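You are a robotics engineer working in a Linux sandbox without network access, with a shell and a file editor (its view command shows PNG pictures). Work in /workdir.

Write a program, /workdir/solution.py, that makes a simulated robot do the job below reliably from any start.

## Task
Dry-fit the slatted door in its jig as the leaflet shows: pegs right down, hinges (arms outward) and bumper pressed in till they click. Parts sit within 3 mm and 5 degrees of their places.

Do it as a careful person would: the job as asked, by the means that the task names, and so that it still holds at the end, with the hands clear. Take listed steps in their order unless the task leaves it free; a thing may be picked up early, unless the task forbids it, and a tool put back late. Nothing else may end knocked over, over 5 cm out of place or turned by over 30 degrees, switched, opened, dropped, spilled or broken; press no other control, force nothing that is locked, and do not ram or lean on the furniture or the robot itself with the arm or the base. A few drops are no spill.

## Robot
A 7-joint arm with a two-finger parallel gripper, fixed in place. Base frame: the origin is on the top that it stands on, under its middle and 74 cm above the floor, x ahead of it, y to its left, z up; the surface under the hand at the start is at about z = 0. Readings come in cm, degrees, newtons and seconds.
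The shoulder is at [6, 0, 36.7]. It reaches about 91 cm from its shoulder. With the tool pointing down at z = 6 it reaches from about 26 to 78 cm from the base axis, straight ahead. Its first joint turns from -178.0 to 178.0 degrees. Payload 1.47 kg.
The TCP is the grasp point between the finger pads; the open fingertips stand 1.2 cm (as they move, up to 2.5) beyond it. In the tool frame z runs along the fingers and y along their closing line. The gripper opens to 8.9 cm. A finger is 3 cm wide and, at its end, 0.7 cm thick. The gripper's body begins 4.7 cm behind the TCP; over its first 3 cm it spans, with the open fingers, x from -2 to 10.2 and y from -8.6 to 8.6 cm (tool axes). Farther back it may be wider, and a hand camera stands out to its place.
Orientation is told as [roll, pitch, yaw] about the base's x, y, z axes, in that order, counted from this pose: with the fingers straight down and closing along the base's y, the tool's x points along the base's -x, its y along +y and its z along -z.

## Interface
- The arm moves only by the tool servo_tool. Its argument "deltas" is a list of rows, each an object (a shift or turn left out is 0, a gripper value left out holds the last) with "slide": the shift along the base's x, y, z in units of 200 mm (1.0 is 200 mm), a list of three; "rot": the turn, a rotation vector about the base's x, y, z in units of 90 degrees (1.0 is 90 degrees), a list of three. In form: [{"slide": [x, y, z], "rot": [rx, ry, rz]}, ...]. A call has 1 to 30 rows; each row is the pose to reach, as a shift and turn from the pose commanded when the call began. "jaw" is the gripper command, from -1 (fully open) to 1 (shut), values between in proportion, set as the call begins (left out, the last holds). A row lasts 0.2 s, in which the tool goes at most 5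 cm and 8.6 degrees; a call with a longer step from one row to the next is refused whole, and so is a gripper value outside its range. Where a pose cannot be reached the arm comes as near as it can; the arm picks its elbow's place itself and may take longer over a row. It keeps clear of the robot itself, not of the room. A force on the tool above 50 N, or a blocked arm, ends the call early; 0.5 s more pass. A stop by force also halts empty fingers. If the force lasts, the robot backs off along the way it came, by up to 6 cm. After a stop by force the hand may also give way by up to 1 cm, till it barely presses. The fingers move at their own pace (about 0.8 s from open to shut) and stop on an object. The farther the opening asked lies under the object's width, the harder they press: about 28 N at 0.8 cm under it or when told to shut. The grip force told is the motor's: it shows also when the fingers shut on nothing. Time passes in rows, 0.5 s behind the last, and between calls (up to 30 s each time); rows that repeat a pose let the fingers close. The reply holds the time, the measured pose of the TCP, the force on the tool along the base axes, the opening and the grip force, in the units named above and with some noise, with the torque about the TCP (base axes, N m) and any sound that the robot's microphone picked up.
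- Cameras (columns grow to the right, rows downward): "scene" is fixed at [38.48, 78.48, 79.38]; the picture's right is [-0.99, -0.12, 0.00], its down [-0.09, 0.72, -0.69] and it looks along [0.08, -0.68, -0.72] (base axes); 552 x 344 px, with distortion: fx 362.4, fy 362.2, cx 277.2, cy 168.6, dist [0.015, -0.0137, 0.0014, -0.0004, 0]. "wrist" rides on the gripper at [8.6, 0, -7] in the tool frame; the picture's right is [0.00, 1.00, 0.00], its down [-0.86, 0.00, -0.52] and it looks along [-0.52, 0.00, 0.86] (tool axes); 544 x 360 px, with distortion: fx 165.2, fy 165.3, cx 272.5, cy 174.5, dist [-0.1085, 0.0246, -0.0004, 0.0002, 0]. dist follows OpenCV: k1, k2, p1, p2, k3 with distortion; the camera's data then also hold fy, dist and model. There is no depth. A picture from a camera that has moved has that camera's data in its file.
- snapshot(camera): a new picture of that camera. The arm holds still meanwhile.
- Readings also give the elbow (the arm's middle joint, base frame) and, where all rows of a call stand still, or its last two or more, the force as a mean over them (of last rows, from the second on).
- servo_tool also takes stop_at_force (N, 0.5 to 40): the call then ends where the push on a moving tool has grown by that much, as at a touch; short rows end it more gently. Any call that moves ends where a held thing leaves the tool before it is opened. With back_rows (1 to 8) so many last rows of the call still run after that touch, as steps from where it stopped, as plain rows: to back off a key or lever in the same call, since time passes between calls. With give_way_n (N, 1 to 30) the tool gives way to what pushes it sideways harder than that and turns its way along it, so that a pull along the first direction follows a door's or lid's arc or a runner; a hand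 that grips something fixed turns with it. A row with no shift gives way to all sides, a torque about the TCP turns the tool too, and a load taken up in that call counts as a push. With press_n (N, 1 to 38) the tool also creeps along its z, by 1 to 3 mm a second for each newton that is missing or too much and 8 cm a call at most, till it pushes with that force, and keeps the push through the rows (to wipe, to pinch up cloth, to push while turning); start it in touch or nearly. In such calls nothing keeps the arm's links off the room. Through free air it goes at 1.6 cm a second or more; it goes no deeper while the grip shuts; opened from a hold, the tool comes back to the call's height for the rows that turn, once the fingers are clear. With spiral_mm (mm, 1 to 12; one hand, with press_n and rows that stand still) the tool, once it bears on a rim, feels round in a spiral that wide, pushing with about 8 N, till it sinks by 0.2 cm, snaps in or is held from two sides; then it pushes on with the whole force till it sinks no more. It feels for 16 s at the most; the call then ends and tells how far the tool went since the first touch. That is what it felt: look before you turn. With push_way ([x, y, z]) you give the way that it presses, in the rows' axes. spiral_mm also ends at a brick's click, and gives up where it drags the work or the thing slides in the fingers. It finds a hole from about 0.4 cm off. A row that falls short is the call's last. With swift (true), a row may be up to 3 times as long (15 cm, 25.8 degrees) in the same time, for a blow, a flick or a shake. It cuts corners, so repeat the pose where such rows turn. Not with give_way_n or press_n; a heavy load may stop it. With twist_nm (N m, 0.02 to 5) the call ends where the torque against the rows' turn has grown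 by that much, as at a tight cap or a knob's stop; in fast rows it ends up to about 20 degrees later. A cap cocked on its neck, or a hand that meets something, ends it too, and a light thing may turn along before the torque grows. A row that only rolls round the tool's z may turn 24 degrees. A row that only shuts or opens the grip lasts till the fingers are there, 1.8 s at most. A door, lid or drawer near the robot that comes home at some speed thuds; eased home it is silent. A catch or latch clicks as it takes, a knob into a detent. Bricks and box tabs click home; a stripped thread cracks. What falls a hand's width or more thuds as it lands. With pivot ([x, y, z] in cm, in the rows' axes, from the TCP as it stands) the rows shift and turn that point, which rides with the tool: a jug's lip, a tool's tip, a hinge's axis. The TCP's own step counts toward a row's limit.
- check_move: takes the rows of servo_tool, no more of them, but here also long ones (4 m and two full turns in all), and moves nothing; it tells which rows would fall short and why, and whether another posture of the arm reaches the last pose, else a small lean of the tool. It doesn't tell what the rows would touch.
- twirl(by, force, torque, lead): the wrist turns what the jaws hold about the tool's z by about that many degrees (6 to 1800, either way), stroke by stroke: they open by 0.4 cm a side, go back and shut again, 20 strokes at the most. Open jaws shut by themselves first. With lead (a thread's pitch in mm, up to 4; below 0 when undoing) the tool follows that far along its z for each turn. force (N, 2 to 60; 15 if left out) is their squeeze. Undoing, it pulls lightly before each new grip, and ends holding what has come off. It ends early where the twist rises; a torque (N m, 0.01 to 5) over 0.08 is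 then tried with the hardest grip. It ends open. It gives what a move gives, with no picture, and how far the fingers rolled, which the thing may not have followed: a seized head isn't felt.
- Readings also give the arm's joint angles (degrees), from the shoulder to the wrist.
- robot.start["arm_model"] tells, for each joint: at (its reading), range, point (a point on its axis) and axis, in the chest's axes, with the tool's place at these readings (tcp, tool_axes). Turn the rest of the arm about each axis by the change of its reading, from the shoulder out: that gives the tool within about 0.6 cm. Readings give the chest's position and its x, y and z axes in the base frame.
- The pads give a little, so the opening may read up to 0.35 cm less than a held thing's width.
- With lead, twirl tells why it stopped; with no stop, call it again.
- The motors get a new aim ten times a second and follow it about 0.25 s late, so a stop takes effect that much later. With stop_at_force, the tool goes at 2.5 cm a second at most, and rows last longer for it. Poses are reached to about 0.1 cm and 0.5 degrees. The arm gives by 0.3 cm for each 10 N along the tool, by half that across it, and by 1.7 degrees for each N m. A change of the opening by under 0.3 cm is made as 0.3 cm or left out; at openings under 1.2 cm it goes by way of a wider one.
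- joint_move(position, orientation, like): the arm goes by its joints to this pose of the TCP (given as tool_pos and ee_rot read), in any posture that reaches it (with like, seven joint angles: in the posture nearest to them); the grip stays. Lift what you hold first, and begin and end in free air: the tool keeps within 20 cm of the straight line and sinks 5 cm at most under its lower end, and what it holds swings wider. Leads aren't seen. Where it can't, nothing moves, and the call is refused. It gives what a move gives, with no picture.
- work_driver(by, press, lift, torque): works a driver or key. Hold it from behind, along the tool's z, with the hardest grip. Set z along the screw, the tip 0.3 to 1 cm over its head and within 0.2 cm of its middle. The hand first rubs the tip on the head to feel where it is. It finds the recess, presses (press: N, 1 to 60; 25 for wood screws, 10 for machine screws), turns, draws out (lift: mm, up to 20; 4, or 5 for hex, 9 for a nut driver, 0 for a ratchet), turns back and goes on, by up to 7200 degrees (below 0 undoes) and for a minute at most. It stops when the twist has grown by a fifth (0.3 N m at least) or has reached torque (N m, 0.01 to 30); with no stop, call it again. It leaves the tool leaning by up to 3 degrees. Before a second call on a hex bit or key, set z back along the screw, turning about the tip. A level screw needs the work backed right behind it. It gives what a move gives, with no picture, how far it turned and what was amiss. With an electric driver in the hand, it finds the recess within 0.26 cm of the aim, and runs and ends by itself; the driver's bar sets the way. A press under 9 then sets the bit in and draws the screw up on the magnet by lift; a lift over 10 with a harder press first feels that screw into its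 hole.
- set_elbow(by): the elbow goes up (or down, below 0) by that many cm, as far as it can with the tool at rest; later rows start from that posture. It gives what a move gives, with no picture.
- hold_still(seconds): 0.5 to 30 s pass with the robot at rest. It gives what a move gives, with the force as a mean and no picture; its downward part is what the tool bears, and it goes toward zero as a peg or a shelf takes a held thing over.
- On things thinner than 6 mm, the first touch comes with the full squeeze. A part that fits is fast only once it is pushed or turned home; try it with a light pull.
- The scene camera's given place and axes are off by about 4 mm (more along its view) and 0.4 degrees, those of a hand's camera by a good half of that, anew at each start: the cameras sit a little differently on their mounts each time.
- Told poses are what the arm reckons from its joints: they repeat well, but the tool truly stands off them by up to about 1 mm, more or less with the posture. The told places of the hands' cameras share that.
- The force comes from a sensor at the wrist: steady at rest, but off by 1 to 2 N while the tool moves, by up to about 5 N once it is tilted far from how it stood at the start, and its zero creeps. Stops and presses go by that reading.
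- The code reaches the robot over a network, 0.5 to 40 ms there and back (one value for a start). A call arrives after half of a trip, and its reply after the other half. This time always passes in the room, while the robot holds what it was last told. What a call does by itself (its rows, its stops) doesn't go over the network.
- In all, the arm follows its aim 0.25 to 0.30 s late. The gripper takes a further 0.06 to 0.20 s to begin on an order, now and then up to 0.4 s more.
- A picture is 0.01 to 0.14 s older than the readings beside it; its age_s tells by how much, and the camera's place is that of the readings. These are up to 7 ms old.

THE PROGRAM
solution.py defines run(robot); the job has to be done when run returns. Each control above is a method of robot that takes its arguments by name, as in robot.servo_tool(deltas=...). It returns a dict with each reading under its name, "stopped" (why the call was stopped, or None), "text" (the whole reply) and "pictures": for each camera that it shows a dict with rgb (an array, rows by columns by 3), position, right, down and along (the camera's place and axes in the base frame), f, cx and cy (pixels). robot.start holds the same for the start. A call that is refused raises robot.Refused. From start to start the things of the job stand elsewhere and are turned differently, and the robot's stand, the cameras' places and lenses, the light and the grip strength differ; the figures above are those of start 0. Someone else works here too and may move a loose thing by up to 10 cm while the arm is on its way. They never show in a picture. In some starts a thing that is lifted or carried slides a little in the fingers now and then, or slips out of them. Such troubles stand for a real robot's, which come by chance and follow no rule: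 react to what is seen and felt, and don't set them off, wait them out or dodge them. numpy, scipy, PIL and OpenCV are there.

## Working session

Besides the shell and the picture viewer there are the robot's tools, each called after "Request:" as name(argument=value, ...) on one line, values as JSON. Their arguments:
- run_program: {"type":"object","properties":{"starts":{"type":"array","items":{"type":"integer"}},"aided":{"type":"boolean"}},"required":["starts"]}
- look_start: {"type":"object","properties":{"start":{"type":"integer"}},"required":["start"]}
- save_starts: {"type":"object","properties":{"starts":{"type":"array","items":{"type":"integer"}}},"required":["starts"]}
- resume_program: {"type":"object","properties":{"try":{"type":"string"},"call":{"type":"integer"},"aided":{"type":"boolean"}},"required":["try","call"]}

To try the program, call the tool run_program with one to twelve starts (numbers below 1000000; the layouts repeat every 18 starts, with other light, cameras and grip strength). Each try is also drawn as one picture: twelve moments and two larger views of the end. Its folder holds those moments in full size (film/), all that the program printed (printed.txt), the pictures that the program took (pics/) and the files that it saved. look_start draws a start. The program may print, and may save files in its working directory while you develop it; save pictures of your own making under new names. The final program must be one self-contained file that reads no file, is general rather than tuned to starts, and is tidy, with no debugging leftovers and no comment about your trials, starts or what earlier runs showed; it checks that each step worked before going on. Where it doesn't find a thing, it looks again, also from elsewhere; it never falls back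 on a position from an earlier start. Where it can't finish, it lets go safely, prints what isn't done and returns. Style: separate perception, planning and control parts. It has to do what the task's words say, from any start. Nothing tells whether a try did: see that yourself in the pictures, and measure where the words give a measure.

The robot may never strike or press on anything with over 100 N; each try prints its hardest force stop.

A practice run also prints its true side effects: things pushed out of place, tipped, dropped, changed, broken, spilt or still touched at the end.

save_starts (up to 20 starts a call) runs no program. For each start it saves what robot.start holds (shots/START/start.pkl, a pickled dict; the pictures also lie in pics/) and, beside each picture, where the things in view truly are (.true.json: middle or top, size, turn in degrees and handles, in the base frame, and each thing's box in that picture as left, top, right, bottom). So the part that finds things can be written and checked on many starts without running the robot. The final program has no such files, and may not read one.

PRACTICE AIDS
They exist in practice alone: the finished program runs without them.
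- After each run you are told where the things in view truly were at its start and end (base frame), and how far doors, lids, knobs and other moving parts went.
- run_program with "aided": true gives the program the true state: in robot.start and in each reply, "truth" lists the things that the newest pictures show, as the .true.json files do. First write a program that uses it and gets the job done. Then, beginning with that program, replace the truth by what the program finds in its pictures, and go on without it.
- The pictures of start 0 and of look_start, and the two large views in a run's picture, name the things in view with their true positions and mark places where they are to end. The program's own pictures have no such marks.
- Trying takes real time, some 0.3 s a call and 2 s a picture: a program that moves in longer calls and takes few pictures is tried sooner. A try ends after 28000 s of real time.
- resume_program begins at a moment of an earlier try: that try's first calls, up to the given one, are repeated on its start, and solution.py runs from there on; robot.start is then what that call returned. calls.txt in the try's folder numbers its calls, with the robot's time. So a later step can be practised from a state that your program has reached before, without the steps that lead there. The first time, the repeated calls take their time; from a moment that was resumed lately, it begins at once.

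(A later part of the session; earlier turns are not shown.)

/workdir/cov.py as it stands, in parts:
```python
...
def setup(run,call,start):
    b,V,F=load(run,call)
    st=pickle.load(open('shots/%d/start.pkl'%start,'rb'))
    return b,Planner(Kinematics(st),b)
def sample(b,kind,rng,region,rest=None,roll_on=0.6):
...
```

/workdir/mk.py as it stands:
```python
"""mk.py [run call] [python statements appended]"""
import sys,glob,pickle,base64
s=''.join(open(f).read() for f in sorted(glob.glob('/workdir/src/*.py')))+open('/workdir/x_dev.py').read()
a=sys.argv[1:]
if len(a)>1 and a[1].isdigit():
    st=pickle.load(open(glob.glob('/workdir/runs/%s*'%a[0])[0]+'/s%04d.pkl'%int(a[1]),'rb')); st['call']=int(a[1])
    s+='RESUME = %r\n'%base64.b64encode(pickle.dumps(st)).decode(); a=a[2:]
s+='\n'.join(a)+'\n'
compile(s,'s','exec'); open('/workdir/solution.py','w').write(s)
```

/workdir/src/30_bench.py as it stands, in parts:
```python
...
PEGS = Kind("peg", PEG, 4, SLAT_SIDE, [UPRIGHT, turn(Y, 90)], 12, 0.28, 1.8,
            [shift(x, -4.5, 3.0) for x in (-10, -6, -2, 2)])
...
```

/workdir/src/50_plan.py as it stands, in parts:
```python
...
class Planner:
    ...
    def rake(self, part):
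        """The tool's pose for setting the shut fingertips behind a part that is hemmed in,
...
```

```bash
cd /workdir && cat src/00_base.py src/60_arm.py src/65_scout.py x_dev.py
```

```text
"""Dry-fits the slatted door in its jig: stiles, rails, pegs, slats, hinges, bumper.

Lengths are in cm, angles in degrees, poses are 4 x 4 matrices in the robot's base frame.
The jig's frame has x from the hinge side to the bumper side and y along the stiles.
"""
import contextlib
import functools
import itertools
import re

import cv2
import numpy as np
from scipy.linalg import block_diag
from scipy.spatial import cKDTree
from scipy.spatial.transform import Rotation

# ======================================================================================
# Geometry
# ======================================================================================

X, Y, Z = np.eye(3)


def unit(v):
    v = np.asarray(v, float)
    return v / np.maximum(np.linalg.norm(v, axis=-1, keepdims=True), 1e-12)


def shift(x=0.0, y=0.0, z=0.0):
    pose = np.eye(4)
    pose[:3, 3] = x, y, z
    return pose


def turn(axis, degrees):
    return twist(np.r_[0, 0, 0, unit(axis) * np.radians(degrees)])


def twist(step):
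    """The pose of a shift (first three values) and a rotation vector in radians."""
    pose = shift(*step[:3])
    pose[:3, :3] = cv2.Rodrigues(np.array(step[3:], float))[0]
    return pose


def frame(x_axis, z_axis, origin=(0, 0, 0)):
    """The pose with this z axis whose x axis lies nearest to the given one."""
    z_axis = unit(z_axis)
    y_axis = unit(np.cross(z_axis, x_axis))
    pose = shift(*origin)
    pose[:3, :3] = np.c_[np.cross(y_axis, z_axis), y_axis, z_axis]
    return pose


def inverse(pose):
    result = np.eye(4)
    result[:3, :3] = pose[:3, :3].T
    result[:3, 3] = -pose[:3, :3].T @ pose[:3, 3]
    return result


def apply(pose, points):
    return np.asarray(points, float) @ pose[:3, :3].T + pose[:3, 3]


def moved(pose, step):
    """The pose shifted and turned about its own origin, along and about the base axes."""
    result = pose.copy()
    result[:3, :3] = twist(step)[:3, :3] @ pose[:3, :3]
    result[:3, 3] += step[:3]
    return result


def difference(pose, start):
    """The step for which moved(start, step) is pose."""
    rotation = Rotation.from_matrix(pose[:3, :3] @ start[:3, :3].T).as_rotvec()
    return np.r_[pose[:3, 3] - start[:3, 3], rotation]


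def gap(pose, other):
    """The distance and the angle between two poses."""
    step = difference(pose, other)
    return np.linalg.norm(step[:3]), np.degrees(np.linalg.norm(step[3:]))


def raised(pose, height):
    return shift(z=height) @ pose


def heading(vector):
    return np.degrees(np.arctan2(vector[1], vector[0]))


def lean(vector):
    """The angle between a direction and straight up."""
    return np.degrees(np.arccos(np.clip(unit(vector)[2], -1, 1)))


def either_way(*values):
    return sorted({sign * value for value in values for sign in (1, -1)})


def wrap(degrees):
    return (degrees + 180) % 360 - 180


# ======================================================================================
# Control: the arm and the gripper
# ======================================================================================

class Setback(Exception):
    """A step did not work out; the job looks afresh and tries again."""


class Arm:
    """Moves the tool. pose is where it is read to be, aim is where it was last told to be."""

    def __init__(self, robot):
        self.robot, self.kinematics = robot, Kinematics(robot.start)
        self.mounts = {"wrist": Mount(), "scene": Mount()}
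        self.sounds = []
        self._read(robot.start)
        self.aim, self.rest = self.pose, self.force
        self.camera, self.pictures = np.eye(4), 0

    def _read(self, reply):
        self.reply = reply  #dev
        self.stopped = reply["stopped"]
        self.pose = shift(*reply["tool_pos"])
        self.pose[:3, :3] = Rotation.from_euler("xyz", reply["ee_rot"], degrees=True).as_matrix()
        self.pose = self.pose @ FINGERS_DOWN
        self.joints, self.opening, self.elbow = np.array(reply["joint angles"]), reply["grip_width"], reply["elbow"][2]
        self.force = np.array(reply.get("mean force", reply["contact_force"]))
        self.sounds += re.findall(r"snap|click|pop|thud", " ".join(re.findall(r"heard.*", reply["text"])))

    def view(self, camera="wrist"):
        """A new picture, once the arm has settled. The hand is in free air, so the force then counts as none."""
        self._read(self.robot.hold_still(seconds=0.5))
        picture, self.rest = self.robot.snapshot(camera=camera)["pictures"][camera], self.force
        if camera != "wrist":
            return View(picture, self.mounts[camera])
        self.pictures += 1
        seen = inverse(self.pose) @ camera_pose(picture)
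        self.camera = moved(self.camera, difference(seen, self.camera) / self.pictures)
        self.pose = camera_pose(picture) @ inverse(self.camera)
        return View(picture, self.mounts[camera], self.pose, self.opening)

    def _rows(self, poses):
        steps = [difference(pose, self.aim) for pose in poses]
        return [{"slide": (step[:3] / 20).tolist(), "rot": (step[3:] / (np.pi / 2)).tolist()} for step in steps]

    def _servo(self, poses, **options):
        """Runs up to 30 rows, and keeps track of the aim that the robot holds. Returns whether they all ran."""
        start = self.aim
        try:
            self._read(self.robot.servo_tool(deltas=self._rows(poses), **options))
        except self.robot.Refused as refusal:
            raise Setback("a move was refused") from refusal
        self.aim, load = poses[-1], np.linalg.norm(self.force - self.rest)
        trace(options, len(poses), self)  #dev
        off, askew = gap(self.pose, self.aim)
        ran = not self.stopped and off < 1.6 + 0.05 * load and askew < 6
        if not ran:
            way = unit(poses[-1][:3, 3] - start[:3, 3])
            self.aim = shift(*(way * (way @ (self.pose[:3, 3] - self.aim[:3, 3])))) @ self.aim
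        off, askew = gap(self.pose, self.aim)
        if (not ran or load < 3) and (off > 0.3 or askew > 1.2):
            self.aim = self.pose
        elif ran and load < 3:
            step = difference(self.pose, self.aim)
            self.aim = moved(self.aim, 0.6 * np.r_[step[:3] * (off > 0.13), step[3:] * (askew > 0.7)])
        return ran

    def follow(self, waypoints, pace=3.5, **options):
        """Goes through the poses at up to pace cm a row. Returns whether it got to the last."""
        waypoints = list(waypoints)
        while waypoints:
            poses, last = [], self.aim
            while waypoints and len(poses) < 30:
                (distance, angle), step = gap(waypoints[0], last), difference(waypoints[0], last)
                count = int(np.ceil(max(distance / pace, angle / 8) - 1e-6))
                poses += [moved(last, step * k / count) for k in range(1, count + 1)]
                if len(poses) <= 30:
                    last = waypoints.pop(0)
            if poses and not self._servo(poses[:30], **options):
                return False
        return True

    def line(self, goal, pace=3.5, **options):
        return self.follow([goal], pace, **options)

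    def feel(self, goal, force=4.0, pace=0.1):
        """Goes slowly toward the goal. Returns whether it touched something on the way."""
        return not self.line(goal, pace, stop_at_force=force)

    def trim(self, goal):
        """Takes up what the tool stands off the goal, if that is more than the joints' play."""
        if gap(self.pose, goal)[0] > 0.1:
            self._servo([shift(*0.6 * (goal - self.pose)[:3, 3]) @ self.aim])

    def grip(self, opening):
        self._servo([self.aim], jaw=float(np.clip(1 - 2 * opening / FULLY_OPEN, -1, 1)))

    def press(self, force, rows=5, **options):
        """Pushes straight down with a force. The aim creeps meanwhile, so it is taken up afresh."""
        start = self.pose
        self._servo([self.aim] * rows, press_n=force, push_way=[0, 0, -1], **options)
        self.aim = self.pose
        return start[2, 3] - self.pose[2, 3]

    def push(self, most):
        """Pushes down harder step by step, till it hears something or reaches the force, and eases off.
        The arm yields outward under the load, so the aim is led inward to keep the push straight.
        Returns the height at which it ended."""
        start, rest, heard = self.aim, self.force, len(self.sounds)
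        inward = -unit(self.kinematics.outward(self.pose[:3, 3]))
        for _ in range(30):
            force = self.force - rest
            if force[2] > most or len(self.sounds) > heard:
                break
            down = np.clip(0.04 * (most + 1 - force[2]), 0.05, 0.25)
            if not self._servo([shift(*(down * (0.5 * inward - Z) + 0.015 * force * (1, 1, 0))) @ self.aim]):
                break
            log('    push', (self.pose - start)[:3, 3].round(2), (self.force - rest).round(1), self.reply['torque'], self.sounds[heard:])  #dev
        height = self.pose[2, 3]
        self.line(shift(*(self.pose - start)[:3, 3]) @ start, 0.6)
        return height

    def raise_elbow(self):
        with contextlib.suppress(self.robot.Refused):
            self._read(self.robot.set_elbow(by=25))

    def repose(self, goal, joints):
        """Goes to the goal by the joints, ending in the given posture. Returns whether it did."""
        angles = Rotation.from_matrix((goal @ FINGERS_DOWN)[:3, :3]).as_euler("xyz", degrees=True)
        try:
            self._read(self.robot.joint_move(position=goal[:3, 3].tolist(), orientation=angles.tolist(),
                                             like=joints.tolist()))
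        except self.robot.Refused:
            return False
        arrived = not self.stopped and gap(self.pose, goal)[0] < 0.5
        self.aim = goal if arrived else self.pose
        return arrived


# ======================================================================================
# Control: going about and looking
# ======================================================================================

# Places in the jig's frame to look at, and from how high, for each side of the bench.
STATIONS = {FRAME_SIDE: [(-24, 3, 22), (-28, -3, 22), (-40, 3, 22), (-42, -3, 22)],
            SLAT_SIDE: [(28, 6, 20), (32, 4, 20), (22, -10, 16), (22, -14, 16), (36, -14, 16), (36, -10, 16)],
            JIG_TOP: [(0, 8, 20), (0, -10, 20), (0, -2, 22)]}


class Scout:
    """Takes the hand about, and keeps the bench up to date with what its camera shows.
    blanks are the sightings that a close look has not borne out."""

    def __init__(self, arm, bench, planner):
        self.arm, self.bench, self.planner = arm, bench, planner
        self.blanks = []

    def travel(self, goal, part=None):
        """Takes the tool to the goal, clear of everything; part is in the hand."""
        arm, joints = self.arm, self.planner.kinematics.posture(goal)
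        if joints is None:
            raise Setback("a pose is out of reach")
        held, grip = part and inverse(arm.aim) @ part.pose, arm.opening
        elbow = self.planner.kinematics.chain(joints)[1][3, 2]
        twisting = max(lean(-end[:3, 2]) for end in (arm.aim, goal)) > 35 and gap(arm.aim, goal)[1] > 25
        for attempt in range(3):
            if twisting or attempt:
                self._swing(goal if attempt < 2 else None, joints)
            if part:
                part.pose = arm.aim @ held
            path = self.planner.path(arm.joints, arm.aim, goal, joints, arm.opening, part)
            arrived = arm.opening > grip - 0.6 and arm.follow(path, 2.5 if part else 3.5)
            if part and (arm.opening < grip - 0.6 or "left the tool" in str(arm.stopped)):
                raise Setback(f"the {part.kind.name} slipped out")
            if arrived and arm.elbow < elbow - 5:
                arm.raise_elbow()
                log('elbow', arm.joints.round(), joints.round(), arm.elbow, elbow)  #dev
            if arrived and (part or arm.elbow > elbow - 15 and np.abs(arm.joints - joints)[4:].max() < 90):
                return
            log('travel trouble', arrived, arm.stopped, arm.joints.round(), joints.round())  #dev
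        raise Setback("the arm did not get there")

    def _swing(self, goal=None, posture=None):
        """Rises, and goes by the joints to high over the goal, near its posture, or else to over the jig."""
        arm, kinematics = self.arm, self.planner.kinematics
        arm.follow(self.planner.ascent(arm.aim, 24))
        middle = self.bench.at(0, -6, 32)
        home = tool_pose(middle, heading(-kinematics.outward(middle)))
        ends = [(home, kinematics.posture(home))]
        if goal is not None:
            above = self.planner.ascent(goal, 22)[-1]
            ends = [(above, kinematics.solve(above, posture)), (above, kinematics.posture(above)), *ends]
        for end, joints in ends:
            if joints is not None and kinematics.slack(joints) > -8 and arm.repose(end, joints):
                return
            log('no swing', joints, arm.stopped)  #dev

    def view(self):
        view = self.arm.view()
        register(view, self.bench.landmarks, self.bench.bodies)
        return view

    def look(self, point, height, earlier=(), take=None):
        """A new view of a point, unlike the earlier ones, in a list; empty if there is no way to it."""
        tool = self.planner.lookout(point, height, self.arm.aim, earlier)
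        if tool is None:
            return []
        if self.arm.opening < 8:
            self.arm.grip(FULLY_OPEN)
        self.travel(tool)
        return [(take or self.view)()]

    def tour(self, side, take=None):
        views = []
        for x, y, height in STATIONS[side]:
            views += self.look(self.bench.at(x, y, 2), height, views[-1:], take)
        return views

    def find_jig(self):
        """Finds the jig in the scene camera's picture; if the arm is in the way, it moves aside."""
        arm = self.arm
        arm.line(raised(arm.aim, max(0, 36 - arm.aim[2, 3])))
        for swing in (0, 35, -70):
            arm.line(turn(Z, swing) @ arm.aim)
            view = arm.view("scene")
            jig = find_fixture(JIG, [view], np.eye(4), (-20, 85, -75, 75), np.arange(0, 360, 4), 0.8)
            log('jig in scene', jig and ps(jig.pose), jig and '%.2f %.2f' % (support(jig, [view]), colour_match(jig, [view])))  #dev
            if jig and support(jig, [view]) > 0.35 and colour_match(jig, [view]) > 0.4:
                self.bench.jig, self.bench.origin = jig, jig.pose
                return
        raise Setback("the jig is not to be seen")

    def survey(self):
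        """Finds the jig, the boards and the parts, and how the hand's camera sits and tints."""
        bench, mount, views, sightings = self.bench, self.arm.mounts["wrist"], [], []
        self.find_jig()
        self._swing()
        for _ in range(3):
            views += self.look(bench.at(0, 0, 2), 22, views, self.arm.view)
        for view in views:
            jig = find_fixture(JIG, [view], bench.jig.pose, (-6, 6, -6, 6), np.arange(-4, 5))
            if jig:
                fit(jig, [view], spread(1, 0.5, 0.6, 2), (5, 3, 2))
                log('jig seen', ps(jig.pose), '%.2f %.2f' % (support(jig, [view]), colour_match(jig, [view])))  #dev
                if support(jig, [view]) > 0.35:
                    sightings.append((view, bench.jig, measure_edges(view, jig, [], 2)))
        if len(sightings) < 2:
            raise Setback("the jig is not where it seemed")
        calibrate(mount, [bench.jig], sightings, (60, 30, 10, 5, 3, 1, 1))
        pad = apply(bench.jig.pose, patch(-6, 6, -10, 10, 2.6))
        mount.grey = np.median(np.concatenate([tint(colours_at(view, pad[view.sees(pad)])) for view in views]), axis=0)
        toured = self._tour_boards()
        for reach in (4, 2):
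            sightings = [(view, body, measure_edges(view, body, bench.bodies, reach))
                         for view in sum(toured.values(), views) for body in bench.landmarks]
            calibrate(mount, bench.landmarks, sightings, (2, 1, 0.7))
        bench.origin = bench.jig.pose
        self._find_parts(toured)

    def review(self):
        """Looks the jig over, in case it has been shifted. Returns the views."""
        views = self.tour(JIG_TOP, self.arm.view)
        self.bench.follow_jig(views)
        return views

    def survey_again(self):
        """Forgets all that is loose and finds it afresh."""
        self.review()
        self._find_parts(self._tour_boards())

    def _tour_boards(self):
        """Goes over both sides of the jig, forgets the loose parts and finds the boards. Returns each side's views."""
        toured = {side: self.tour(side, self.arm.view) for side in (SLAT_SIDE, FRAME_SIDE)}
        self.bench.parts = [part for part in self.bench.parts if part.seat]
        for shape, side in ((SLAT_BOARD, SLAT_SIDE), (FRAME_BOARD, FRAME_SIDE)):
            self.find_board(shape, toured[side])
        return toured

    def find_board(self, shape, views):
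        bench, x = self.bench, 30 if shape is SLAT_BOARD else -32
        board = find_fixture(shape, views, bench.origin, (x - 11, x + 11, -11, 11), np.arange(-12, 13, 2),
                             others=[bench.jig, *bench.parts])
        bench.boards = [each for each in (*bench.boards, board) if each and (each is board or each.shape is not shape)]

    def _find_parts(self, toured):
        """The stiles and rails hide most of their board's edges, so it is found afresh once they are known."""
        bench = self.bench
        for view in sum(toured.values(), []):
            register(view, bench.landmarks, bench.bodies)
        for kind in (HINGE_STILES, BUMPER_STILES, RAILS):
            self._take_stock(kind, toured[FRAME_SIDE], FRAME_SIDE)
        self.find_board(FRAME_BOARD, toured[FRAME_SIDE])
        for kind in KINDS:
            self._take_stock(kind, toured[kind.home], kind.home)
        report(self)  #dev

    def _take_stock(self, kind, views, limits, spare=5):
        """Adds the missing parts of a kind that the views show plainly; returns the doubtful sightings."""
        bench = self.bench
        bench.adopt(bench.in_sockets(kind, views), views)
        if not bench.missing(kind):
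            return []
        found = bench.candidates(kind, views, limits, spare + bench.missing(kind))
        log('stock', kind.name, brief(bench, found))  #dev
        sure = bench.adopt(found, views, 1.25 if kind.is_small else 1)
        return [part for part in found if part not in sure and part.score > 0.25 * kind.trust]

    def inspect(self, kind, point, *reaches):
        """Looks closely for a part of the kind, within growing reaches of a point; adds and returns it, or None."""
        bench, views = self.bench, []
        for _ in range(3 if kind.is_small else 2):
            views += self.look(point, 13 if kind.is_small else 20, views)
        for reach in reaches if views else ():
            found = bench.best_near(kind, views, point, reach)
            if kind.is_small and found and found[0].is_vague and found[0].score < kind.trust:
                found = bench.best_near(kind, views, found[0].middle, 3.5)
            log('inspect', kind.name, brief(bench, found[:3]))  #dev
            snap(kind.name, views, found[:1], bench)  #dev
            for part in bench.adopt(found[:1], views):
                if kind.is_small and lean(part.pose[:3, 2]) > 25:
                    bench.adopt_neighbours(part, views)
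                return part
        return None

    def find_again(self, part):
        """Forgets where the part was and looks for it around there. Returns it afresh, or None."""
        self.bench.parts.remove(part)
        point = np.minimum(part.middle, (np.inf, np.inf, 5))
        return self.inspect(part.kind, point, *(3.5, 14)[not part.kind.is_small:])

    def search(self, kind):
        """Goes over the whole bench, the kind's own side first, till it has found one more of the kind."""
        def promise(part):
            return part.score / 2 ** sum(blank.kind is kind and np.linalg.norm(blank.middle - part.middle) < 4
                                         for blank in self.blanks)

        for side in sorted(STATIONS, key=lambda side: (side != kind.home, side != JIG_TOP)):
            missing = self.bench.missing(kind)
            doubtful = self._take_stock(kind, self.tour(side), side, 12)
            if self.bench.missing(kind) < missing:
                return
            for _ in doubtful[:4]:
                part = max(doubtful, key=promise)
                doubtful.remove(part)
                if self.inspect(kind, part.middle, 3 + 0.3 * kind.shape.radius):
                    return
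                self.blanks.append(part)
        raise Setback(f"no {kind.name} is to be seen")


np.set_printoptions(suppress=True, linewidth=200)
import time as _time, traceback as _tb, warnings as _w
_w.simplefilter('ignore')
SKIP = (); MAXSET = 4
_log = []; _state = {'n': 0, 'call': 0}
open('log.txt', 'a').close()
def log(*a):
    with open('log.txt', 'a') as f: print(_state['call'], *a, file=f)
    if a[0] == 'SETBACK':
        _state['n'] += 1
        if _state['n'] > MAXSET: raise RuntimeError('too many setbacks')
def ps(p): return '[%.2f %.2f %.2f | %.1f %.1f %.1f]' % (*p[:3, 3], *Rotation.from_matrix(p[:3, :3]).as_euler('xyz', degrees=True))
def brief(bench, parts): return ' '.join('%.2f(%.1f,%.1f,%.1f T%.0f)' % (c.score, *apply(inverse(bench.jig.pose), c.middle), lean(c.pose[:3, 2])) for c in parts)
def extra(arm):
    return [l[:160] for l in arm.reply['text'].split('\n') if l.split(':')[0] not in ('time','tool_pos','ee_rot','contact_force','mean force','torque','grip_width','finger_force','joint angles','elbow','chest position','chest axes') and not l.startswith('joints allow') and not l.startswith('truth')]
def trace(options, n, arm):
    with open('trace.txt', 'a') as f: print(_state['call'], n, options, ps(arm.aim), arm.reply['tool_pos'], arm.force, arm.opening, arm.joints, extra(arm), file=f)
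def report(scout):
    b = scout.bench
    log('jig', ps(b.jig.pose), 'mount', ps(scout.arm.mounts['wrist'].pose), [ps(inverse(b.jig.pose) @ x.pose) for x in b.boards])
    for k in KINDS: log('  ', k.name, brief(b, [p for p in b.parts if p.kind is k]))
def snap(name, views, parts, bench):
    ims = []
    for v in views:
        im = cv2.resize((255 * (v.rgb / 255.) ** .8).astype(np.uint8), None, fx=2, fy=2, interpolation=cv2.INTER_CUBIC)
        for b in parts:
            px = v.outline(b, bench.bodies)[1]
            for u in ((px + .5) * 2 - .5).round().astype(int): im[u[1]:u[1] + 2, u[0]:u[0] + 2] = (0, 255, 0)
        if parts and parts[0].kind.is_small:
            im = cv2.getRectSubPix(im, (300, 300), tuple(np.clip(v.pixels(parts[0].middle) * 2, 0, (1087, 719)).round()))
        ims.append(im[::-1, ::-1, ::-1])
    if ims: cv2.imwrite('s%04d_%s.jpg' % (_state['call'], name.replace(' ', '_')), np.hstack(ims))
    import pickle
    with open('s%04d.pkl' % _state['call'], 'wb') as f:
        pickle.dump(dict(name=name, call=_state['call'], views=[dict(call=v.call, drift=v.drift, tool=v.tool, opening=v.opening) for v in views], mount=_state['mount'].pose, grey=_state['mount'].grey, jig=bench.jig.pose,
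                         boards=[(x.shape is SLAT_BOARD, x.pose) for x in bench.boards], parts=[(p.kind.name, p.pose, p.seat and bench.seats.index(p.seat), p.is_level) for p in bench.parts], focus=[(p.kind.name, p.pose) for p in parts]), f)
class _Counted:
    def __init__(self, robot): self._r, self.start, self.Refused = robot, robot.start, robot.Refused
    def __getattr__(self, name):
        def call(**k):
            _state['call'] += 1
            return getattr(self._r, name)(**k)
        return call
_view = Arm.view
def _view2(self, *a, **k):
    v = _view(self, *a, **k); v.call = _state['call']; _state['mount'] = self.mounts['wrist']; v.opening = self.opening; return v
Arm.view = _view2
RESUME = None
_survey = Scout.survey
def _resume(self):
    if RESUME is None: return _survey(self)
    import pickle, base64
    s = pickle.loads(base64.b64decode(RESUME)); b = self.bench; m = self.arm.mounts['wrist']
    m.pose, m.grey = s['mount'], s['grey']
    b.jig = Body(JIG, s['jig']); b.origin = s['jig']; b.boards = [Body(SLAT_BOARD if k else FRAME_BOARD, p) for k, p in s['boards']]
    K = {k.name: k for k in KINDS}
    for n, p, seat, lev in s['parts']:
        q = Part(K[n], p); q.is_level = lev; q.is_vague = q.kind.is_small and seat is None and not lev; b.parts.append(q)
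        if seat is not None: q.seat = b.seats[seat]; q.seat.part = q
    for n, p in s['focus']:
        if b.missing(K[n]) and K[n].is_small: q = Part(K[n], p); q.is_vague = True; b.parts.append(q)
    _state['call'] = s['call']; _state['mount'] = m
Scout.survey = _resume
STRESS = {}
_fit = Job.fit
def _fit2(self, move, seat):
    k = self.bench.seats.index(seat)
    if not STRESS.get(k): return _fit(self, move, seat)
    STRESS[k] -= 1
    rng, b = np.random.default_rng(_state['call']), self.bench
    for _ in range(20):
        x, y = rng.uniform(18, 41), rng.uniform(-12, 10)
        h = b.ground(np.array([[x, y]]))[0]
        m = self.planner.move(move.part, FROM_ABOVE[seat.kind], [(b.jig.pose @ shift(x, y, h + 2.2) @ turn(Z, a) @ turn(Y, 42), rng.random()) for a in range(0, 360, 45)], 50)
        if m: break
    log('SCATTER %.1f %.1f' % (x, y))
    self.hand.pick(m); self.hand.carry(m.target, 0); self.hand.let_go(); self.scout.find_again(move.part)
    self.fill(seat)
Job.fit = _fit2
_run = run
def run(robot):
    t = _time.time(); c = _time.process_time()
    try: _run(_Counted(robot))
    except Exception: print(_tb.format_exc()[-120:]); log(_tb.format_exc())
    print('calls', _state['call'], 'real %.0f cpu %.0f' % (_time.time() - t, _time.process_time() - c), 'setbacks', open('log.txt').read().count('SETBACK'))
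```

```bash
cd /workdir && cat cov.py st.py lg.sh; ls runs | tail -30; nproc; free -g
```

```text
from st import *
def setup(run,call,start):
    b,V,F=load(run,call)
    st=pickle.load(open('shots/%d/start.pkl'%start,'rb'))
    return b,Planner(Kinematics(st),b)
def sample(b,kind,rng,region,rest=None,roll_on=0.6):
    while True:
        x,y=rng.uniform(*region[:2]),rng.uniform(*region[2:])
        r=rest if rest is not None else kind.rests[-1 if kind is PEGS else rng.integers(1,3)]
        local=shift(x,y)@turn(Z,rng.uniform(0,360))@r
        h=b.ground(np.array([[x,y]]))[0]
        p=Part(kind,b.jig.pose@raised(local,h))
        room=lambda: b.room(apply(p.pose,p.shape.cloud)+0.1*Z,[p]).min()
        if room()<0.02 or room()>0.2: continue
        if rest is None and rng.random()<roll_on and kind.shape.is_round:
            d=unit(np.cross(p.pose[:3,2],Z))*0.05
            for _ in range(120):
                old=p.pose; p.pose=shift(*d)@old
                if room()<0.02 or b.ground(apply(inverse(b.jig.pose),p.middle)[None,:2])[0]!=h or apply(inverse(b.jig.pose),p.middle)[1]<-20: p.pose=old; break
        return p
def trial(b,pl,p):
    b.parts.append(p); t=time.time()
    spots=pl.free_spots(p); m=pl.stand_up(p,spots); how='S'
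    if not m: m=pl.lay_out(p,spots); how='L' if m else '-'
    if not m and hasattr(pl,'rake'):
        if pl.rake(p): how='R'
    b.parts.remove(p)
    return how,m,time.time()-t
if __name__=='__main__':
    run,call,start,kn,n=sys.argv[1],int(sys.argv[2]),int(sys.argv[3]),sys.argv[4],int(sys.argv[5])
    b,pl=setup(run,call,start); kind={k.name:k for k in KINDS}[kn]
    b.parts=[p for p in b.parts if p.seat or p.kind is not kind]
    rng=np.random.default_rng(1)
    for name,region,rest in [('slat side',(15,44,-20,15),None),('door',(-13,14,-19,17),None)]+([('head',(15,44,-20,15),kind.rests[3])] if kind is BUMPERS else []):
        o='';T=0;bad=[]
        for i in range(n):
            p=sample(b,kind,rng,region,rest); how,m,t=trial(b,pl,p); o+=how; T+=t
            if how=='-': bad.append('(%.1f,%.1f,%.1f h%.0f)'%(*apply(inverse(b.jig.pose),p.middle),heading((inverse(b.jig.pose)@p.pose)[:3,2])))
        print(name,o,'%.1fs'%(T/n),' '.join(bad[:8]),flush=True)
from dv import *
def log(*a): print(*a)
def brief(bench, parts): return ' '.join('%.2f(%.1f,%.1f,%.1f T%.0f)' % (c.score, *apply(inverse(bench.jig.pose), c.middle), lean(c.pose[:3, 2])) for c in parts)
def picmap(run):
    calls=[l.split() for l in open(run+'/calls.txt')]
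    snaps=[int(c[0]) for c in calls if len(c)>3 and c[3]=='snapshot']
    files=sorted((f for f in glob.glob(run+'/pics/*.png') if not os.path.basename(f).startswith('000')),key=lambda f:int(os.path.basename(f).split('_')[0]))
    return dict(zip(snaps[-len(files):],files))
def load(run,call):
    run=glob.glob('/workdir/runs/%s*'%run)[0]; pm=picmap(run)
    s=pickle.load(open(run+'/s%04d.pkl'%call,'rb'))
    m=Mount(); m.pose,m.grey=s['mount'],s['grey']
    b=Bench(); b.jig=Body(JIG,s['jig']); b.origin=s['jig']; b.boards=[Body(SLAT_BOARD if k else FRAME_BOARD,p) for k,p in s['boards']]
    K={k.name:k for k in KINDS}
    for n,p,seat,lev in s['parts']:
        q=Part(K[n],p); q.is_level=lev; b.parts.append(q)
        if seat is not None: q.seat=b.seats[seat]; q.seat.part=q
    focus=[next((q for q in b.parts if np.allclose(q.pose,p)),None) or Part(K[n],p) for n,p in s['focus']]
    V=[]
    for v in s['views']:
        off=next(k for k in (0,sum(1 for l in open(run+'/log.txt') if 'no swing' in l and int(l.split()[0])<=v['call'])) if all(u['call']-k in pm for u in s['views']))
        w=View(loadpic(pm[v['call']-off]),m,v['tool'],v['opening']); w.drift=v['drift']; V.append(w)
    return b,V,focus
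def rel(b,p): return ps(inverse(b.jig.pose)@(p.pose if hasattr(p,'pose') else p))
#!/bin/sh
# brief log of a run
for d in /workdir/runs/$1*; do echo "== $d"; grep -v "  push \|last look\|gripped\|in hand\|lowered\|top at\|  home?\| MOVE\|^[0-9]*    \|elbow\| stock \| review \| jig \[\|^  \|^$" $d/log.txt | awk '/DONE/{printf "%s@%s ", $3,$1; n=1; next} /  spiral/{printf "(sp %s) ", $3; n=1; next} / inspect /{ if (++k<=40) {printf "[%s insp %s %s %s] ", $1,$3,$4,$5; n=1}; next} {if(n)print ""; n=0; print substr($0,1,110)}' | head -${2:-40}; echo; done
030_start121
030_start124
032_start113
032_start115
032_start121
033_start1003
033_start1010
033_start1012
033_start1013
033_start1021
033_start1024
033_start1030
033_start113
033_start115
033_start121
034_start1024
034_start121
035_start128
035_start130
035_start131
035_start133
035_start139
035_start142
036_start129
036_start135
036_start136
036_start138
036_start141
036_start143
037_start129
2
               total        used        free      shared  buff/cache   available
Mem:               3           0           3           0           0           3
Swap:              0           0           0
```

```bash
cd /workdir && ls runs/036_start135 | grep pkl | tail -8; timeout 500 python3 cov.py 036_start135 $(ls runs/036_start135 | grep pkl | tail -8 | head -1 | tr -dc 0-9 | sed 's/^0*//') 9 peg 16
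```

```text
s0580.pkl
s0584.pkl
s0592.pkl
s0599.pkl
s0615.pkl
s0619.pkl
s0626.pkl
s0641.pkl
slat side SSLSSSLSSLSSSSLL 2.6s 
door SSSSSSSSSSSSLSSS 1.6s 
```

```bash
cd /workdir && python3 fin.py /tmp/final_check.py
```

```text
undefined set() 2408 lines
```

```bash
cd /workdir && cat > t84.py <<'E'
from cov import *
b,pl=setup('036_start135',580,9); kind=PEGS
b.parts=[p for p in b.parts if p.seat or p.kind is not kind]
rng=np.random.default_rng(2)
for region in [(15,44,-20,15),(-13,14,-19,17)]:
    o=''
    for i in range(14):
        p=sample(b,kind,rng,region,None,1.0); b.parts.append(p); t=time.time()
        r=pl.rake(p); b.parts.remove(p)
        o+=' %s(%.1fs)'%('-' if r is None else '%.1f'%np.linalg.norm(r[1]),time.time()-t)
    print(o)
E
timeout 500 python3 t84.py; python3 mk.py 'MAXSET=16'
```

```text
 3.4(0.1s) 3.4(0.1s) 2.8(0.1s) 2.8(0.2s) 2.8(0.8s) 2.2(0.1s) -(11.8s) 13.2(8.4s) 2.2(0.1s) 2.8(0.1s) 15.8(0.1s) 4.3(0.1s) 2.8(0.1s) 2.2(0.1s)
 2.8(0.2s) 4.2(0.2s) 3.4(0.2s) 3.7(0.2s) 3.4(0.4s) 5.7(1.3s) 2.8(0.3s) 2.8(0.2s) 7.7(0.2s) 3.4(0.4s) 7.7(5.6s) 2.8(0.2s) 3.4(0.4s) 4.2(0.9s)
```

Request:
run_program(starts=[146,147,153,156,157,160])

```text
start 146: the program ran to its end; ended at 1176 s after 628 calls; force stops 0; side effects: none; picture: runs/038_start146/film.png
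truly, at the start (base frame, cm): door jig middle [52.3, 11.3, 1.4], turned 135.0 degrees; hinge stile middle [72.4, -8.1, 2.1], turned 135.0 degrees; bumper stile middle [66.8, -2.4, 2.1], turned 135.0 degrees; half-lap rail middle [76.5, -15.0, 2.1], turned -135.0 degrees; half-lap rail middle [85.4, -21.5, 2.0], turned 66.0 degrees; walnut slat middle [33.1, 20.4, 1.8], turned -135.0 degrees; walnut slat middle [29.6, 23.9, 1.8], turned -135.0 degrees; walnut slat middle [26.0, 27.4, 1.8], turned -135.0 degrees; walnut slat middle [22.5, 31.0, 1.8], turned -135.0 degrees; walnut slat middle [19.0, 34.5, 1.8], turned -135.0 degrees; corner peg middle [41.4, 28.6, 3.0], turned 135.0 degrees; corner peg middle [38.5, 31.5, 3.0], turned 135.0 degrees; corner peg middle [35.7, 34.3, 3.0], turned 135.0 degrees; corner peg middle [32.9, 37.1, 3.0], turned 135.0 degrees; press-in hinge middle [53.1, 37.3, 1.9], turned 19.0 degrees; press-in hinge middle [38.1, 41.9, 4.5], turned 135.0 degrees
truly, at the end (base frame, cm): door jig middle [52.3, 11.3, 1.4], turned 135.0 degrees; hinge stile middle [59.1, 4.6, 3.0], turned 135.0 degrees; bumper stile middle [45.6, 18.0, 3.0], turned 135.0 degrees; half-lap rail middle [42.5, 1.6, 3.0], turned 135.0 degrees; half-lap rail middle [62.0, 21.1, 3.0], turned 135.0 degrees; walnut slat middle [58.2, 17.3, 3.3], turned -45.0 degrees; walnut slat middle [55.3, 14.3, 3.3], turned -45.0 degrees; walnut slat middle [52.3, 11.4, 3.3], turned -45.0 degrees; walnut slat middle [49.3, 8.4, 3.3], turned -45.0 degrees; walnut slat middle [46.4, 5.4, 3.3], turned -45.0 degrees; corner peg middle [68.8, 14.3, 3.9], turned 150.0 degrees; corner peg middle [55.3, 27.8, 3.9], turned 135.0 degrees; press-in hinge middle [64.9, 9.8, 5.9], turned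 135.0 degrees; press-in hinge middle [53.9, -1.3, 5.9], turned 136.0 degrees; push-in bumper middle [45.1, 18.5, 4.0], turned -135.0 degrees; frame parts board middle [74.9, -10.6, 0.6], turned 135.0 degrees
Done: the door is dry-fitted.
calls 628 real 2635 cpu 107 setbacks 0

start 147: the program ran to its end; ended at 1136 s after 633 calls; force stops 0; side effects: none; picture: runs/038_start147/film.png
truly, at the start (base frame, cm): door jig middle [48.8, 14.8, 1.4], turned 135.0 degrees; hinge stile middle [68.5, -6.2, 2.1], turned 134.0 degrees; bumper stile middle [62.9, -0.4, 2.1], turned 134.0 degrees; half-lap rail middle [72.4, -13.2, 2.1], turned -136.0 degrees; half-lap rail middle [79.8, -22.2, 1.8], turned -123.0 degrees; walnut slat middle [29.6, 23.9, 1.8], turned -135.0 degrees; walnut slat middle [26.0, 27.4, 1.8], turned -135.0 degrees; walnut slat middle [22.5, 31.0, 1.8], turned -135.0 degrees; walnut slat middle [19.0, 34.5, 1.8], turned -135.0 degrees; walnut slat middle [15.4, 38.0, 1.8], turned -135.0 degrees; corner peg middle [32.2, 37.8, 3.0], turned 135.0 degrees; corner peg middle [29.4, 40.7, 3.0], turned 135.0 degrees; press-in hinge middle [48.2, 41.7, 2.1], turned 47.0 degrees; press-in hinge middle [34.5, 45.4, 4.5], turned 135.0 degrees; push-in bumper middle [29.4, 50.6, 2.6], turned 135.0 degrees; slat parts board middle [27.6, 36.1, 1.3], turned 135.0 degrees
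truly, at the end (base frame, cm): door jig middle [48.8, 14.8, 1.4], turned 135.0 degrees; hinge stile middle [55.5, 8.1, 3.0], turned 135.0 degrees; bumper stile middle [42.0, 21.6, 3.0], turned 135.0 degrees; half-lap rail middle [39.0, 5.1, 3.0], turned 135.0 degrees; half-lap rail middle [58.5, 24.6, 3.0], turned 135.0 degrees; walnut slat middle [54.7, 20.7, 3.3], turned 135.0 degrees; walnut slat middle [51.7, 17.8, 3.3], turned 135.0 degrees; walnut slat middle [48.8, 14.8, 3.3], turned 135.0 degrees; walnut slat middle [45.8, 11.9, 3.3], turned 135.0 degrees; walnut slat middle [42.9, 8.9, 3.3], turned -45.0 degrees; corner peg middle [65.2, 17.9, 3.9], turned 102.0 degrees; corner peg middle [32.3, 11.8, 3.9], turned 135.0 degrees; corner peg middle [51.8, 31.3, 3.9], turned 135.0 degrees; press-in hinge middle [61.4, 13.2, 5.9], turned 135.0 degrees; press-in hinge middle [50.3, 2.2, 5.9], turned 135.0 degrees; push-in bumper middle [41.6, 22.0, 4.0], turned 135.0 degrees
Done: the door is dry-fitted.
calls 633 real 2577 cpu 90 setbacks 2

start 153: the program ran to its end; ended at 1201 s after 663 calls; force stops 0; side effects: none; picture: runs/038_start153/film.png
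truly, at the start (base frame, cm): door jig middle [55.9, 7.8, 1.4], turned 135.0 degrees; hinge stile middle [75.9, -11.6, 2.1], turned 135.0 degrees; bumper stile middle [70.3, -6.0, 2.1], turned 135.0 degrees; half-lap rail middle [80.0, -18.5, 2.1], turned -135.0 degrees; half-lap rail middle [85.3, -23.8, 2.1], turned -135.0 degrees; walnut slat middle [36.6, 16.8, 1.8], turned -135.0 degrees; walnut slat middle [33.1, 20.4, 1.8], turned -135.0 degrees; walnut slat middle [29.6, 23.9, 1.8], turned -135.0 degrees; walnut slat middle [26.0, 27.4, 1.8], turned -135.0 degrees; walnut slat middle [22.5, 31.0, 1.8], turned -135.0 degrees; corner peg middle [44.9, 25.1, 3.0], turned 135.0 degrees; corner peg middle [42.1, 27.9, 3.0], turned 135.0 degrees; corner peg middle [39.3, 30.8, 3.0], turned 135.0 degrees; corner peg middle [36.4, 33.6, 3.0], turned 135.0 degrees; press-in hinge middle [54.0, 34.7, 2.0], turned 57.0 degrees; press-in hinge middle [44.8, 44.0, 1.6], turned -52.0 degrees
truly, at the end (base frame, cm): door jig middle [55.8, 7.7, 1.4], turned 135.0 degrees; hinge stile middle [62.5, 1.0, 3.0], turned 135.0 degrees; bumper stile middle [49.1, 14.5, 3.0], turned 135.0 degrees; half-lap rail middle [46.1, -2.0, 3.0], turned 135.0 degrees; half-lap rail middle [65.5, 17.5, 3.0], turned 135.0 degrees; walnut slat middle [61.7, 13.7, 3.3], turned 135.0 degrees; walnut slat middle [58.7, 10.7, 3.3], turned 135.0 degrees; walnut slat middle [55.8, 7.7, 3.3], turned 135.0 degrees; walnut slat middle [52.8, 4.8, 3.3], turned -45.0 degrees; walnut slat middle [50.0, 1.8, 3.3], turned 135.0 degrees; corner peg middle [52.8, -8.7, 3.9], turned 135.0 degrees; corner peg middle [39.4, 4.7, 3.9], turned 150.0 degrees; corner peg middle [72.3, 10.8, 3.9], turned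 150.0 degrees; corner peg middle [58.8, 24.2, 3.9], turned 120.0 degrees; press-in hinge middle [68.4, 6.2, 5.9], turned 136.0 degrees; press-in hinge middle [57.4, -4.9, 5.9], turned 136.0 degrees
Done: the door is dry-fitted.
calls 663 real 2818 cpu 87 setbacks 4

start 156: the program ran to its end; ended at 1077 s after 561 calls; force stops 0; side effects: none; picture: runs/038_start156/film.png
truly, at the start (base frame, cm): door jig middle [35.0, -29.0, 1.4], turned 90.0 degrees; hinge stile middle [34.2, -57.8, 2.1], turned 92.0 degrees; bumper stile middle [33.9, -49.8, 2.1], turned 92.0 degrees; half-lap rail middle [32.4, -65.6, 2.1], turned -178.0 degrees; half-lap rail middle [32.6, -73.1, 2.1], turned -178.0 degrees; walnut slat middle [27.8, -9.0, 1.8], turned 180.0 degrees; walnut slat middle [27.8, -4.0, 1.8], turned 180.0 degrees; walnut slat middle [27.8, 1.0, 1.8], turned 180.0 degrees; walnut slat middle [27.8, 6.0, 1.8], turned 180.0 degrees; walnut slat middle [27.8, 11.0, 1.8], turned 180.0 degrees; corner peg middle [39.5, -9.0, 3.0], turned 90.0 degrees; corner peg middle [39.5, -5.0, 3.0], turned 90.0 degrees; corner peg middle [39.5, -1.0, 3.0], turned 90.0 degrees; corner peg middle [39.5, 3.0, 3.0], turned 90.0 degrees; press-in hinge middle [52.5, -8.7, 2.0], turned 15.0 degrees; press-in hinge middle [46.5, 2.7, 4.5], turned 90.0 degrees
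truly, at the end (base frame, cm): door jig middle [35.0, -28.9, 1.4], turned 90.0 degrees; hinge stile middle [35.0, -38.4, 3.0], turned 90.0 degrees; bumper stile middle [35.1, -19.3, 3.0], turned 90.0 degrees; half-lap rail middle [21.2, -28.8, 3.0], turned -90.0 degrees; half-lap rail middle [48.7, -28.9, 3.0], turned 90.0 degrees; walnut slat middle [43.4, -28.9, 3.3], turned -90.0 degrees; walnut slat middle [39.2, -28.8, 3.3], turned -90.0 degrees; walnut slat middle [35.0, -28.8, 3.3], turned -90.0 degrees; walnut slat middle [30.8, -28.8, 3.3], turned -90.0 degrees; walnut slat middle [26.7, -28.8, 3.3], turned 90.0 degrees; corner peg middle [21.3, -19.3, 3.9], turned 75.0 degrees; corner peg middle [48.7, -38.5, 3.9], turned 105.0 degrees; corner peg middle [48.8, -19.4, 3.9], turned 90.0 degrees; press-in hinge middle [42.8, -38.9, 5.9], turned 89.0 degrees; press-in hinge middle [27.2, -38.8, 5.9], turned 89.0 degrees; push-in bumper middle [35.1, -18.7, 4.0], turned 90.0 degrees
Done: the door is dry-fitted.
calls 561 real 2444 cpu 62 setbacks 0

start 157: the program ran to its end; ended at 3349 s after 1532 calls; force stops 1, the hardest at 50 N; side effects: door peg on the floor; picture: runs/038_start157/film.png
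truly, at the start (base frame, cm): door jig middle [40.0, 26.0, 1.4], turned 90.0 degrees; hinge stile middle [40.2, -2.8, 2.1], turned 93.0 degrees; bumper stile middle [39.8, 5.2, 2.1], turned 93.0 degrees; half-lap rail middle [33.6, -10.2, 2.1], turned -177.0 degrees; half-lap rail middle [33.5, -20.8, 2.1], turned -159.0 degrees; walnut slat middle [32.8, 46.0, 1.8], turned -180.0 degrees; walnut slat middle [32.8, 51.0, 1.8], turned -180.0 degrees; walnut slat middle [32.8, 56.0, 1.8], turned -180.0 degrees; walnut slat middle [32.8, 61.0, 1.8], turned -180.0 degrees; walnut slat middle [32.8, 66.0, 1.8], turned -180.0 degrees; corner peg middle [44.5, 46.0, 3.0], turned 90.0 degrees; corner peg middle [44.5, 50.0, 3.0], turned 90.0 degrees; corner peg middle [44.5, 54.0, 3.0], turned 90.0 degrees; corner peg middle [44.5, 58.0, 3.0], turned 90.0 degrees; press-in hinge middle [51.5, 48.7, 4.5], turned 90.0 degrees; press-in hinge middle [51.5, 57.7, 4.5], turned 90.0 degrees
truly, at the end (base frame, cm): door jig middle [40.0, 26.0, 1.4], turned 90.0 degrees; hinge stile middle [39.9, 16.5, 3.0], turned 90.0 degrees; bumper stile middle [40.0, 35.6, 3.0], turned 90.0 degrees; half-lap rail middle [26.2, 26.1, 3.0], turned -90.0 degrees; half-lap rail middle [53.7, 26.0, 3.0], turned -90.0 degrees; walnut slat middle [32.8, 46.0, 1.8], turned -180.0 degrees; walnut slat middle [32.8, 51.0, 1.8], turned -180.0 degrees; walnut slat middle [32.8, 56.0, 1.8], turned -180.0 degrees; walnut slat middle [32.8, 61.0, 1.8], turned -180.0 degrees; walnut slat middle [32.8, 66.0, 1.8], turned -180.0 degrees; corner peg middle [26.2, 16.5, 3.9], turned 100.0 degrees; corner peg middle [26.2, 35.5, 3.9], turned 90.0 degrees; corner peg middle [50.6, 33.2, -73.5], turned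 -146.0 degrees; corner peg middle [53.7, 16.5, 3.9], turned 90.0 degrees; press-in hinge middle [51.5, 48.7, 4.5], turned 90.0 degrees; press-in hinge middle [51.5, 57.7, 4.5], turned 90.0 degrees
Stopped, since a peg could not be fitted. Not done: peg, slat, slat, slat, slat, slat, hinge, hinge, bumper.
calls 1532 real 5869 cpu 485 setbacks 15

start 160: the program ran to its end; ended at 1605 s after 808 calls; force stops 0; side effects: none; picture: runs/038_start160/film.png
truly, at the start (base frame, cm): door jig middle [45.0, -19.0, 1.4], turned 90.0 degrees; hinge stile middle [44.0, -47.4, 2.1], turned 89.0 degrees; bumper stile middle [44.1, -39.4, 2.1], turned 89.0 degrees; half-lap rail middle [41.9, -55.2, 2.1], turned 179.0 degrees; half-lap rail middle [50.3, -65.9, 2.1], turned -22.0 degrees; walnut slat middle [37.8, 1.0, 1.8], turned -180.0 degrees; walnut slat middle [37.8, 6.0, 1.8], turned -180.0 degrees; walnut slat middle [37.8, 11.0, 1.8], turned -180.0 degrees; walnut slat middle [37.8, 16.0, 1.8], turned -180.0 degrees; walnut slat middle [37.8, 21.0, 1.8], turned -180.0 degrees; press-in hinge middle [55.0, -3.1, 2.4], turned -103.0 degrees; press-in hinge middle [62.6, 13.8, 2.1], turned -12.0 degrees; push-in bumper middle [65.0, 18.1, 0.8], turned -35.0 degrees; door leaflet middle [14.9, -34.1, 13.3], turned 91.0 degrees; frame parts board middle [43.9, -51.0, 0.6], turned 89.0 degrees
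truly, at the end (base frame, cm): door jig middle [45.0, -19.0, 1.4], turned 90.0 degrees; hinge stile middle [44.9, -28.5, 3.0], turned 90.0 degrees; bumper stile middle [45.1, -9.4, 3.0], turned 90.0 degrees; half-lap rail middle [31.2, -18.9, 3.0], turned 90.0 degrees; half-lap rail middle [58.8, -18.9, 3.0], turned -90.0 degrees; walnut slat middle [53.4, -18.9, 3.3], turned -90.0 degrees; walnut slat middle [49.2, -19.0, 3.3], turned -91.0 degrees; walnut slat middle [45.0, -18.9, 3.3], turned -90.0 degrees; walnut slat middle [40.9, -18.9, 3.3], turned -90.0 degrees; walnut slat middle [36.7, -19.0, 3.3], turned -90.0 degrees; corner peg middle [31.2, -28.4, 3.9], turned 105.0 degrees; corner peg middle [31.3, -9.4, 3.9], turned 90.0 degrees; corner peg middle [58.7, -28.5, 3.9], turned 72.0 degrees; corner peg middle [58.8, -9.4, 3.9], turned 61.0 degrees; press-in hinge middle [52.7, -29.0, 5.9], turned 91.0 degrees; press-in hinge middle [37.1, -29.0, 5.9], turned 89.0 degrees
Done: the door is dry-fitted.
calls 808 real 3597 cpu 195 setbacks 3
```

```bash
cd /workdir && ./lg.sh 038_start157 90 | sed 's/insp //g' | cut -c1-420
```

```text
== /workdir/runs/038_start157
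3 jig in scene [40.33 26.10 -0.00 | -0.0 -0.0 89.7] 0.71 0.72
13 jig seen [40.16 25.92 -0.38 | 0.0 0.1 90.1] 0.61 0.74
13 jig seen [40.01 26.27 -0.22 | 0.4 -0.4 90.3] 0.51 0.78
13 jig seen [40.14 26.01 -0.60 | -0.2 -0.2 89.6] 0.65 0.77
(sp -0.16) 0@61 1@89 2@107 
111 SETBACK the rail is not as it was seen
[118 rail 0.81(-38.6,3.0,2.0 T0)] 3@136 (sp -0.28) 4@160 5@193 (sp 1.53) 
211   slid? 0.25 0.36 [-0.60 0.00 0.36 | -0.0 6.0 0.0]
(sp 1.11) 
217   slid? 0.12 0.40 [-0.39 0.00 0.00 | -0.0 -0.0 0.0]
(sp 1.01) 
227 SETBACK the peg is not as it was seen
[238 peg 0.23(-11.7,-13.0,3.3 T72)] [238 peg 0.16(-9.6,-13.8,3.8 T0)] [265 peg 0.08(22.7,-24.2,1.0 T76)] [274 peg 0.08(19.4,-13.1,2.7 T90)] [292 peg 0.10(-7.6,7.1,3.7 T87)] [301 peg 0.19(7.4,-5.4,2.8 T83)] 6@349 [377 peg 0.11(18.8,-12.8,2.3 T116)] 
401 SETBACK no peg is to be seen
[429 peg 0.10(19.0,-13.3,2.1 T61)] 
453 SETBACK no peg is to be seen
[491 peg 0.11(-10.1,-6.9,4.4 T152)] [500 peg 0.01(0.8,-22.4,1.7 T7)] [509 peg 0.05(-7.8,-23.6,1.2 T117)] 
521 SETBACK no peg is to be seen
[558 peg 0.19(7.4,-9.7,2.8 T83)] [568 peg 0.12(-2.4,-24.6,0.7 T113)] [589 peg 0.13(-12.1,-0.6,2.3 T90)] 
589 SETBACK no peg is to be seen
[656 peg 0.10(19.0,-13.3,2.1 T60)] [676 peg 0.08(-11.5,-14.3,4.1 T111)] [686 peg 0.08(-8.5,-18.6,1.9 T17)] 
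698 SETBACK no peg is to be seen
[725 peg 0.05(36.3,-23.7,0.3 T91)] [734 peg 0.11(18.8,-11.8,2.1 T96)] [754 peg 0.15(-7.4,-8.8,2.8 T70)] [764 peg 0.20(-7.5,7.2,3.7 T92)] [773 peg 0.13(-1.8,-22.9,0.8 T105)] 
785 SETBACK no peg is to be seen
[812 peg 0.08(34.1,-12.6,2.9 T67)] [821 peg 0.10(11.4,-16.0,3.2 T131)] [830 peg 0.11(19.0,-13.4,2.1 T59)] [850 peg 0.20(-7.6,-0.9,2.6 T87)] [860 peg 0.22(7.5,-5.5,3.2 T81)] [869 peg 0.17(-5.5,11.6,2.9 T71)] [879 peg 0.08(-11.0,8.4,4.9 T115)] 
891 SETBACK no peg is to be seen
[919 peg 0.17(28.0,-4.4,3.0 T0)] [928 peg 0.12(39.0,-11.3,3.1 T159)] [937 peg 0.03(36.2,-24.0,1.6 T68)] [946 peg 0.11(18.7,-12.0,2.5 T122)] [967 peg 0.12(-7.5,7.0,3.3 T117)] [988 peg 0.12(-12.4,1.3,2.9 T111)] [998 peg 0.11(-12.0,-6.6,3.0 T120)] 
998 SETBACK no peg is to be seen
[1074 peg 0.14(39.0,-11.3,2.7 T172)] [1095 peg 0.07(-5.0,11.2,5.0 T115)] [1106 peg 0.17(-7.6,-0.8,3.8 T115)] 
1131 SETBACK no peg is to be seen
1232 SETBACK no peg is to be seen
1326 SETBACK no peg is to be seen
1391 SETBACK no peg is to be seen
1531 SETBACK no peg is to be seen
```

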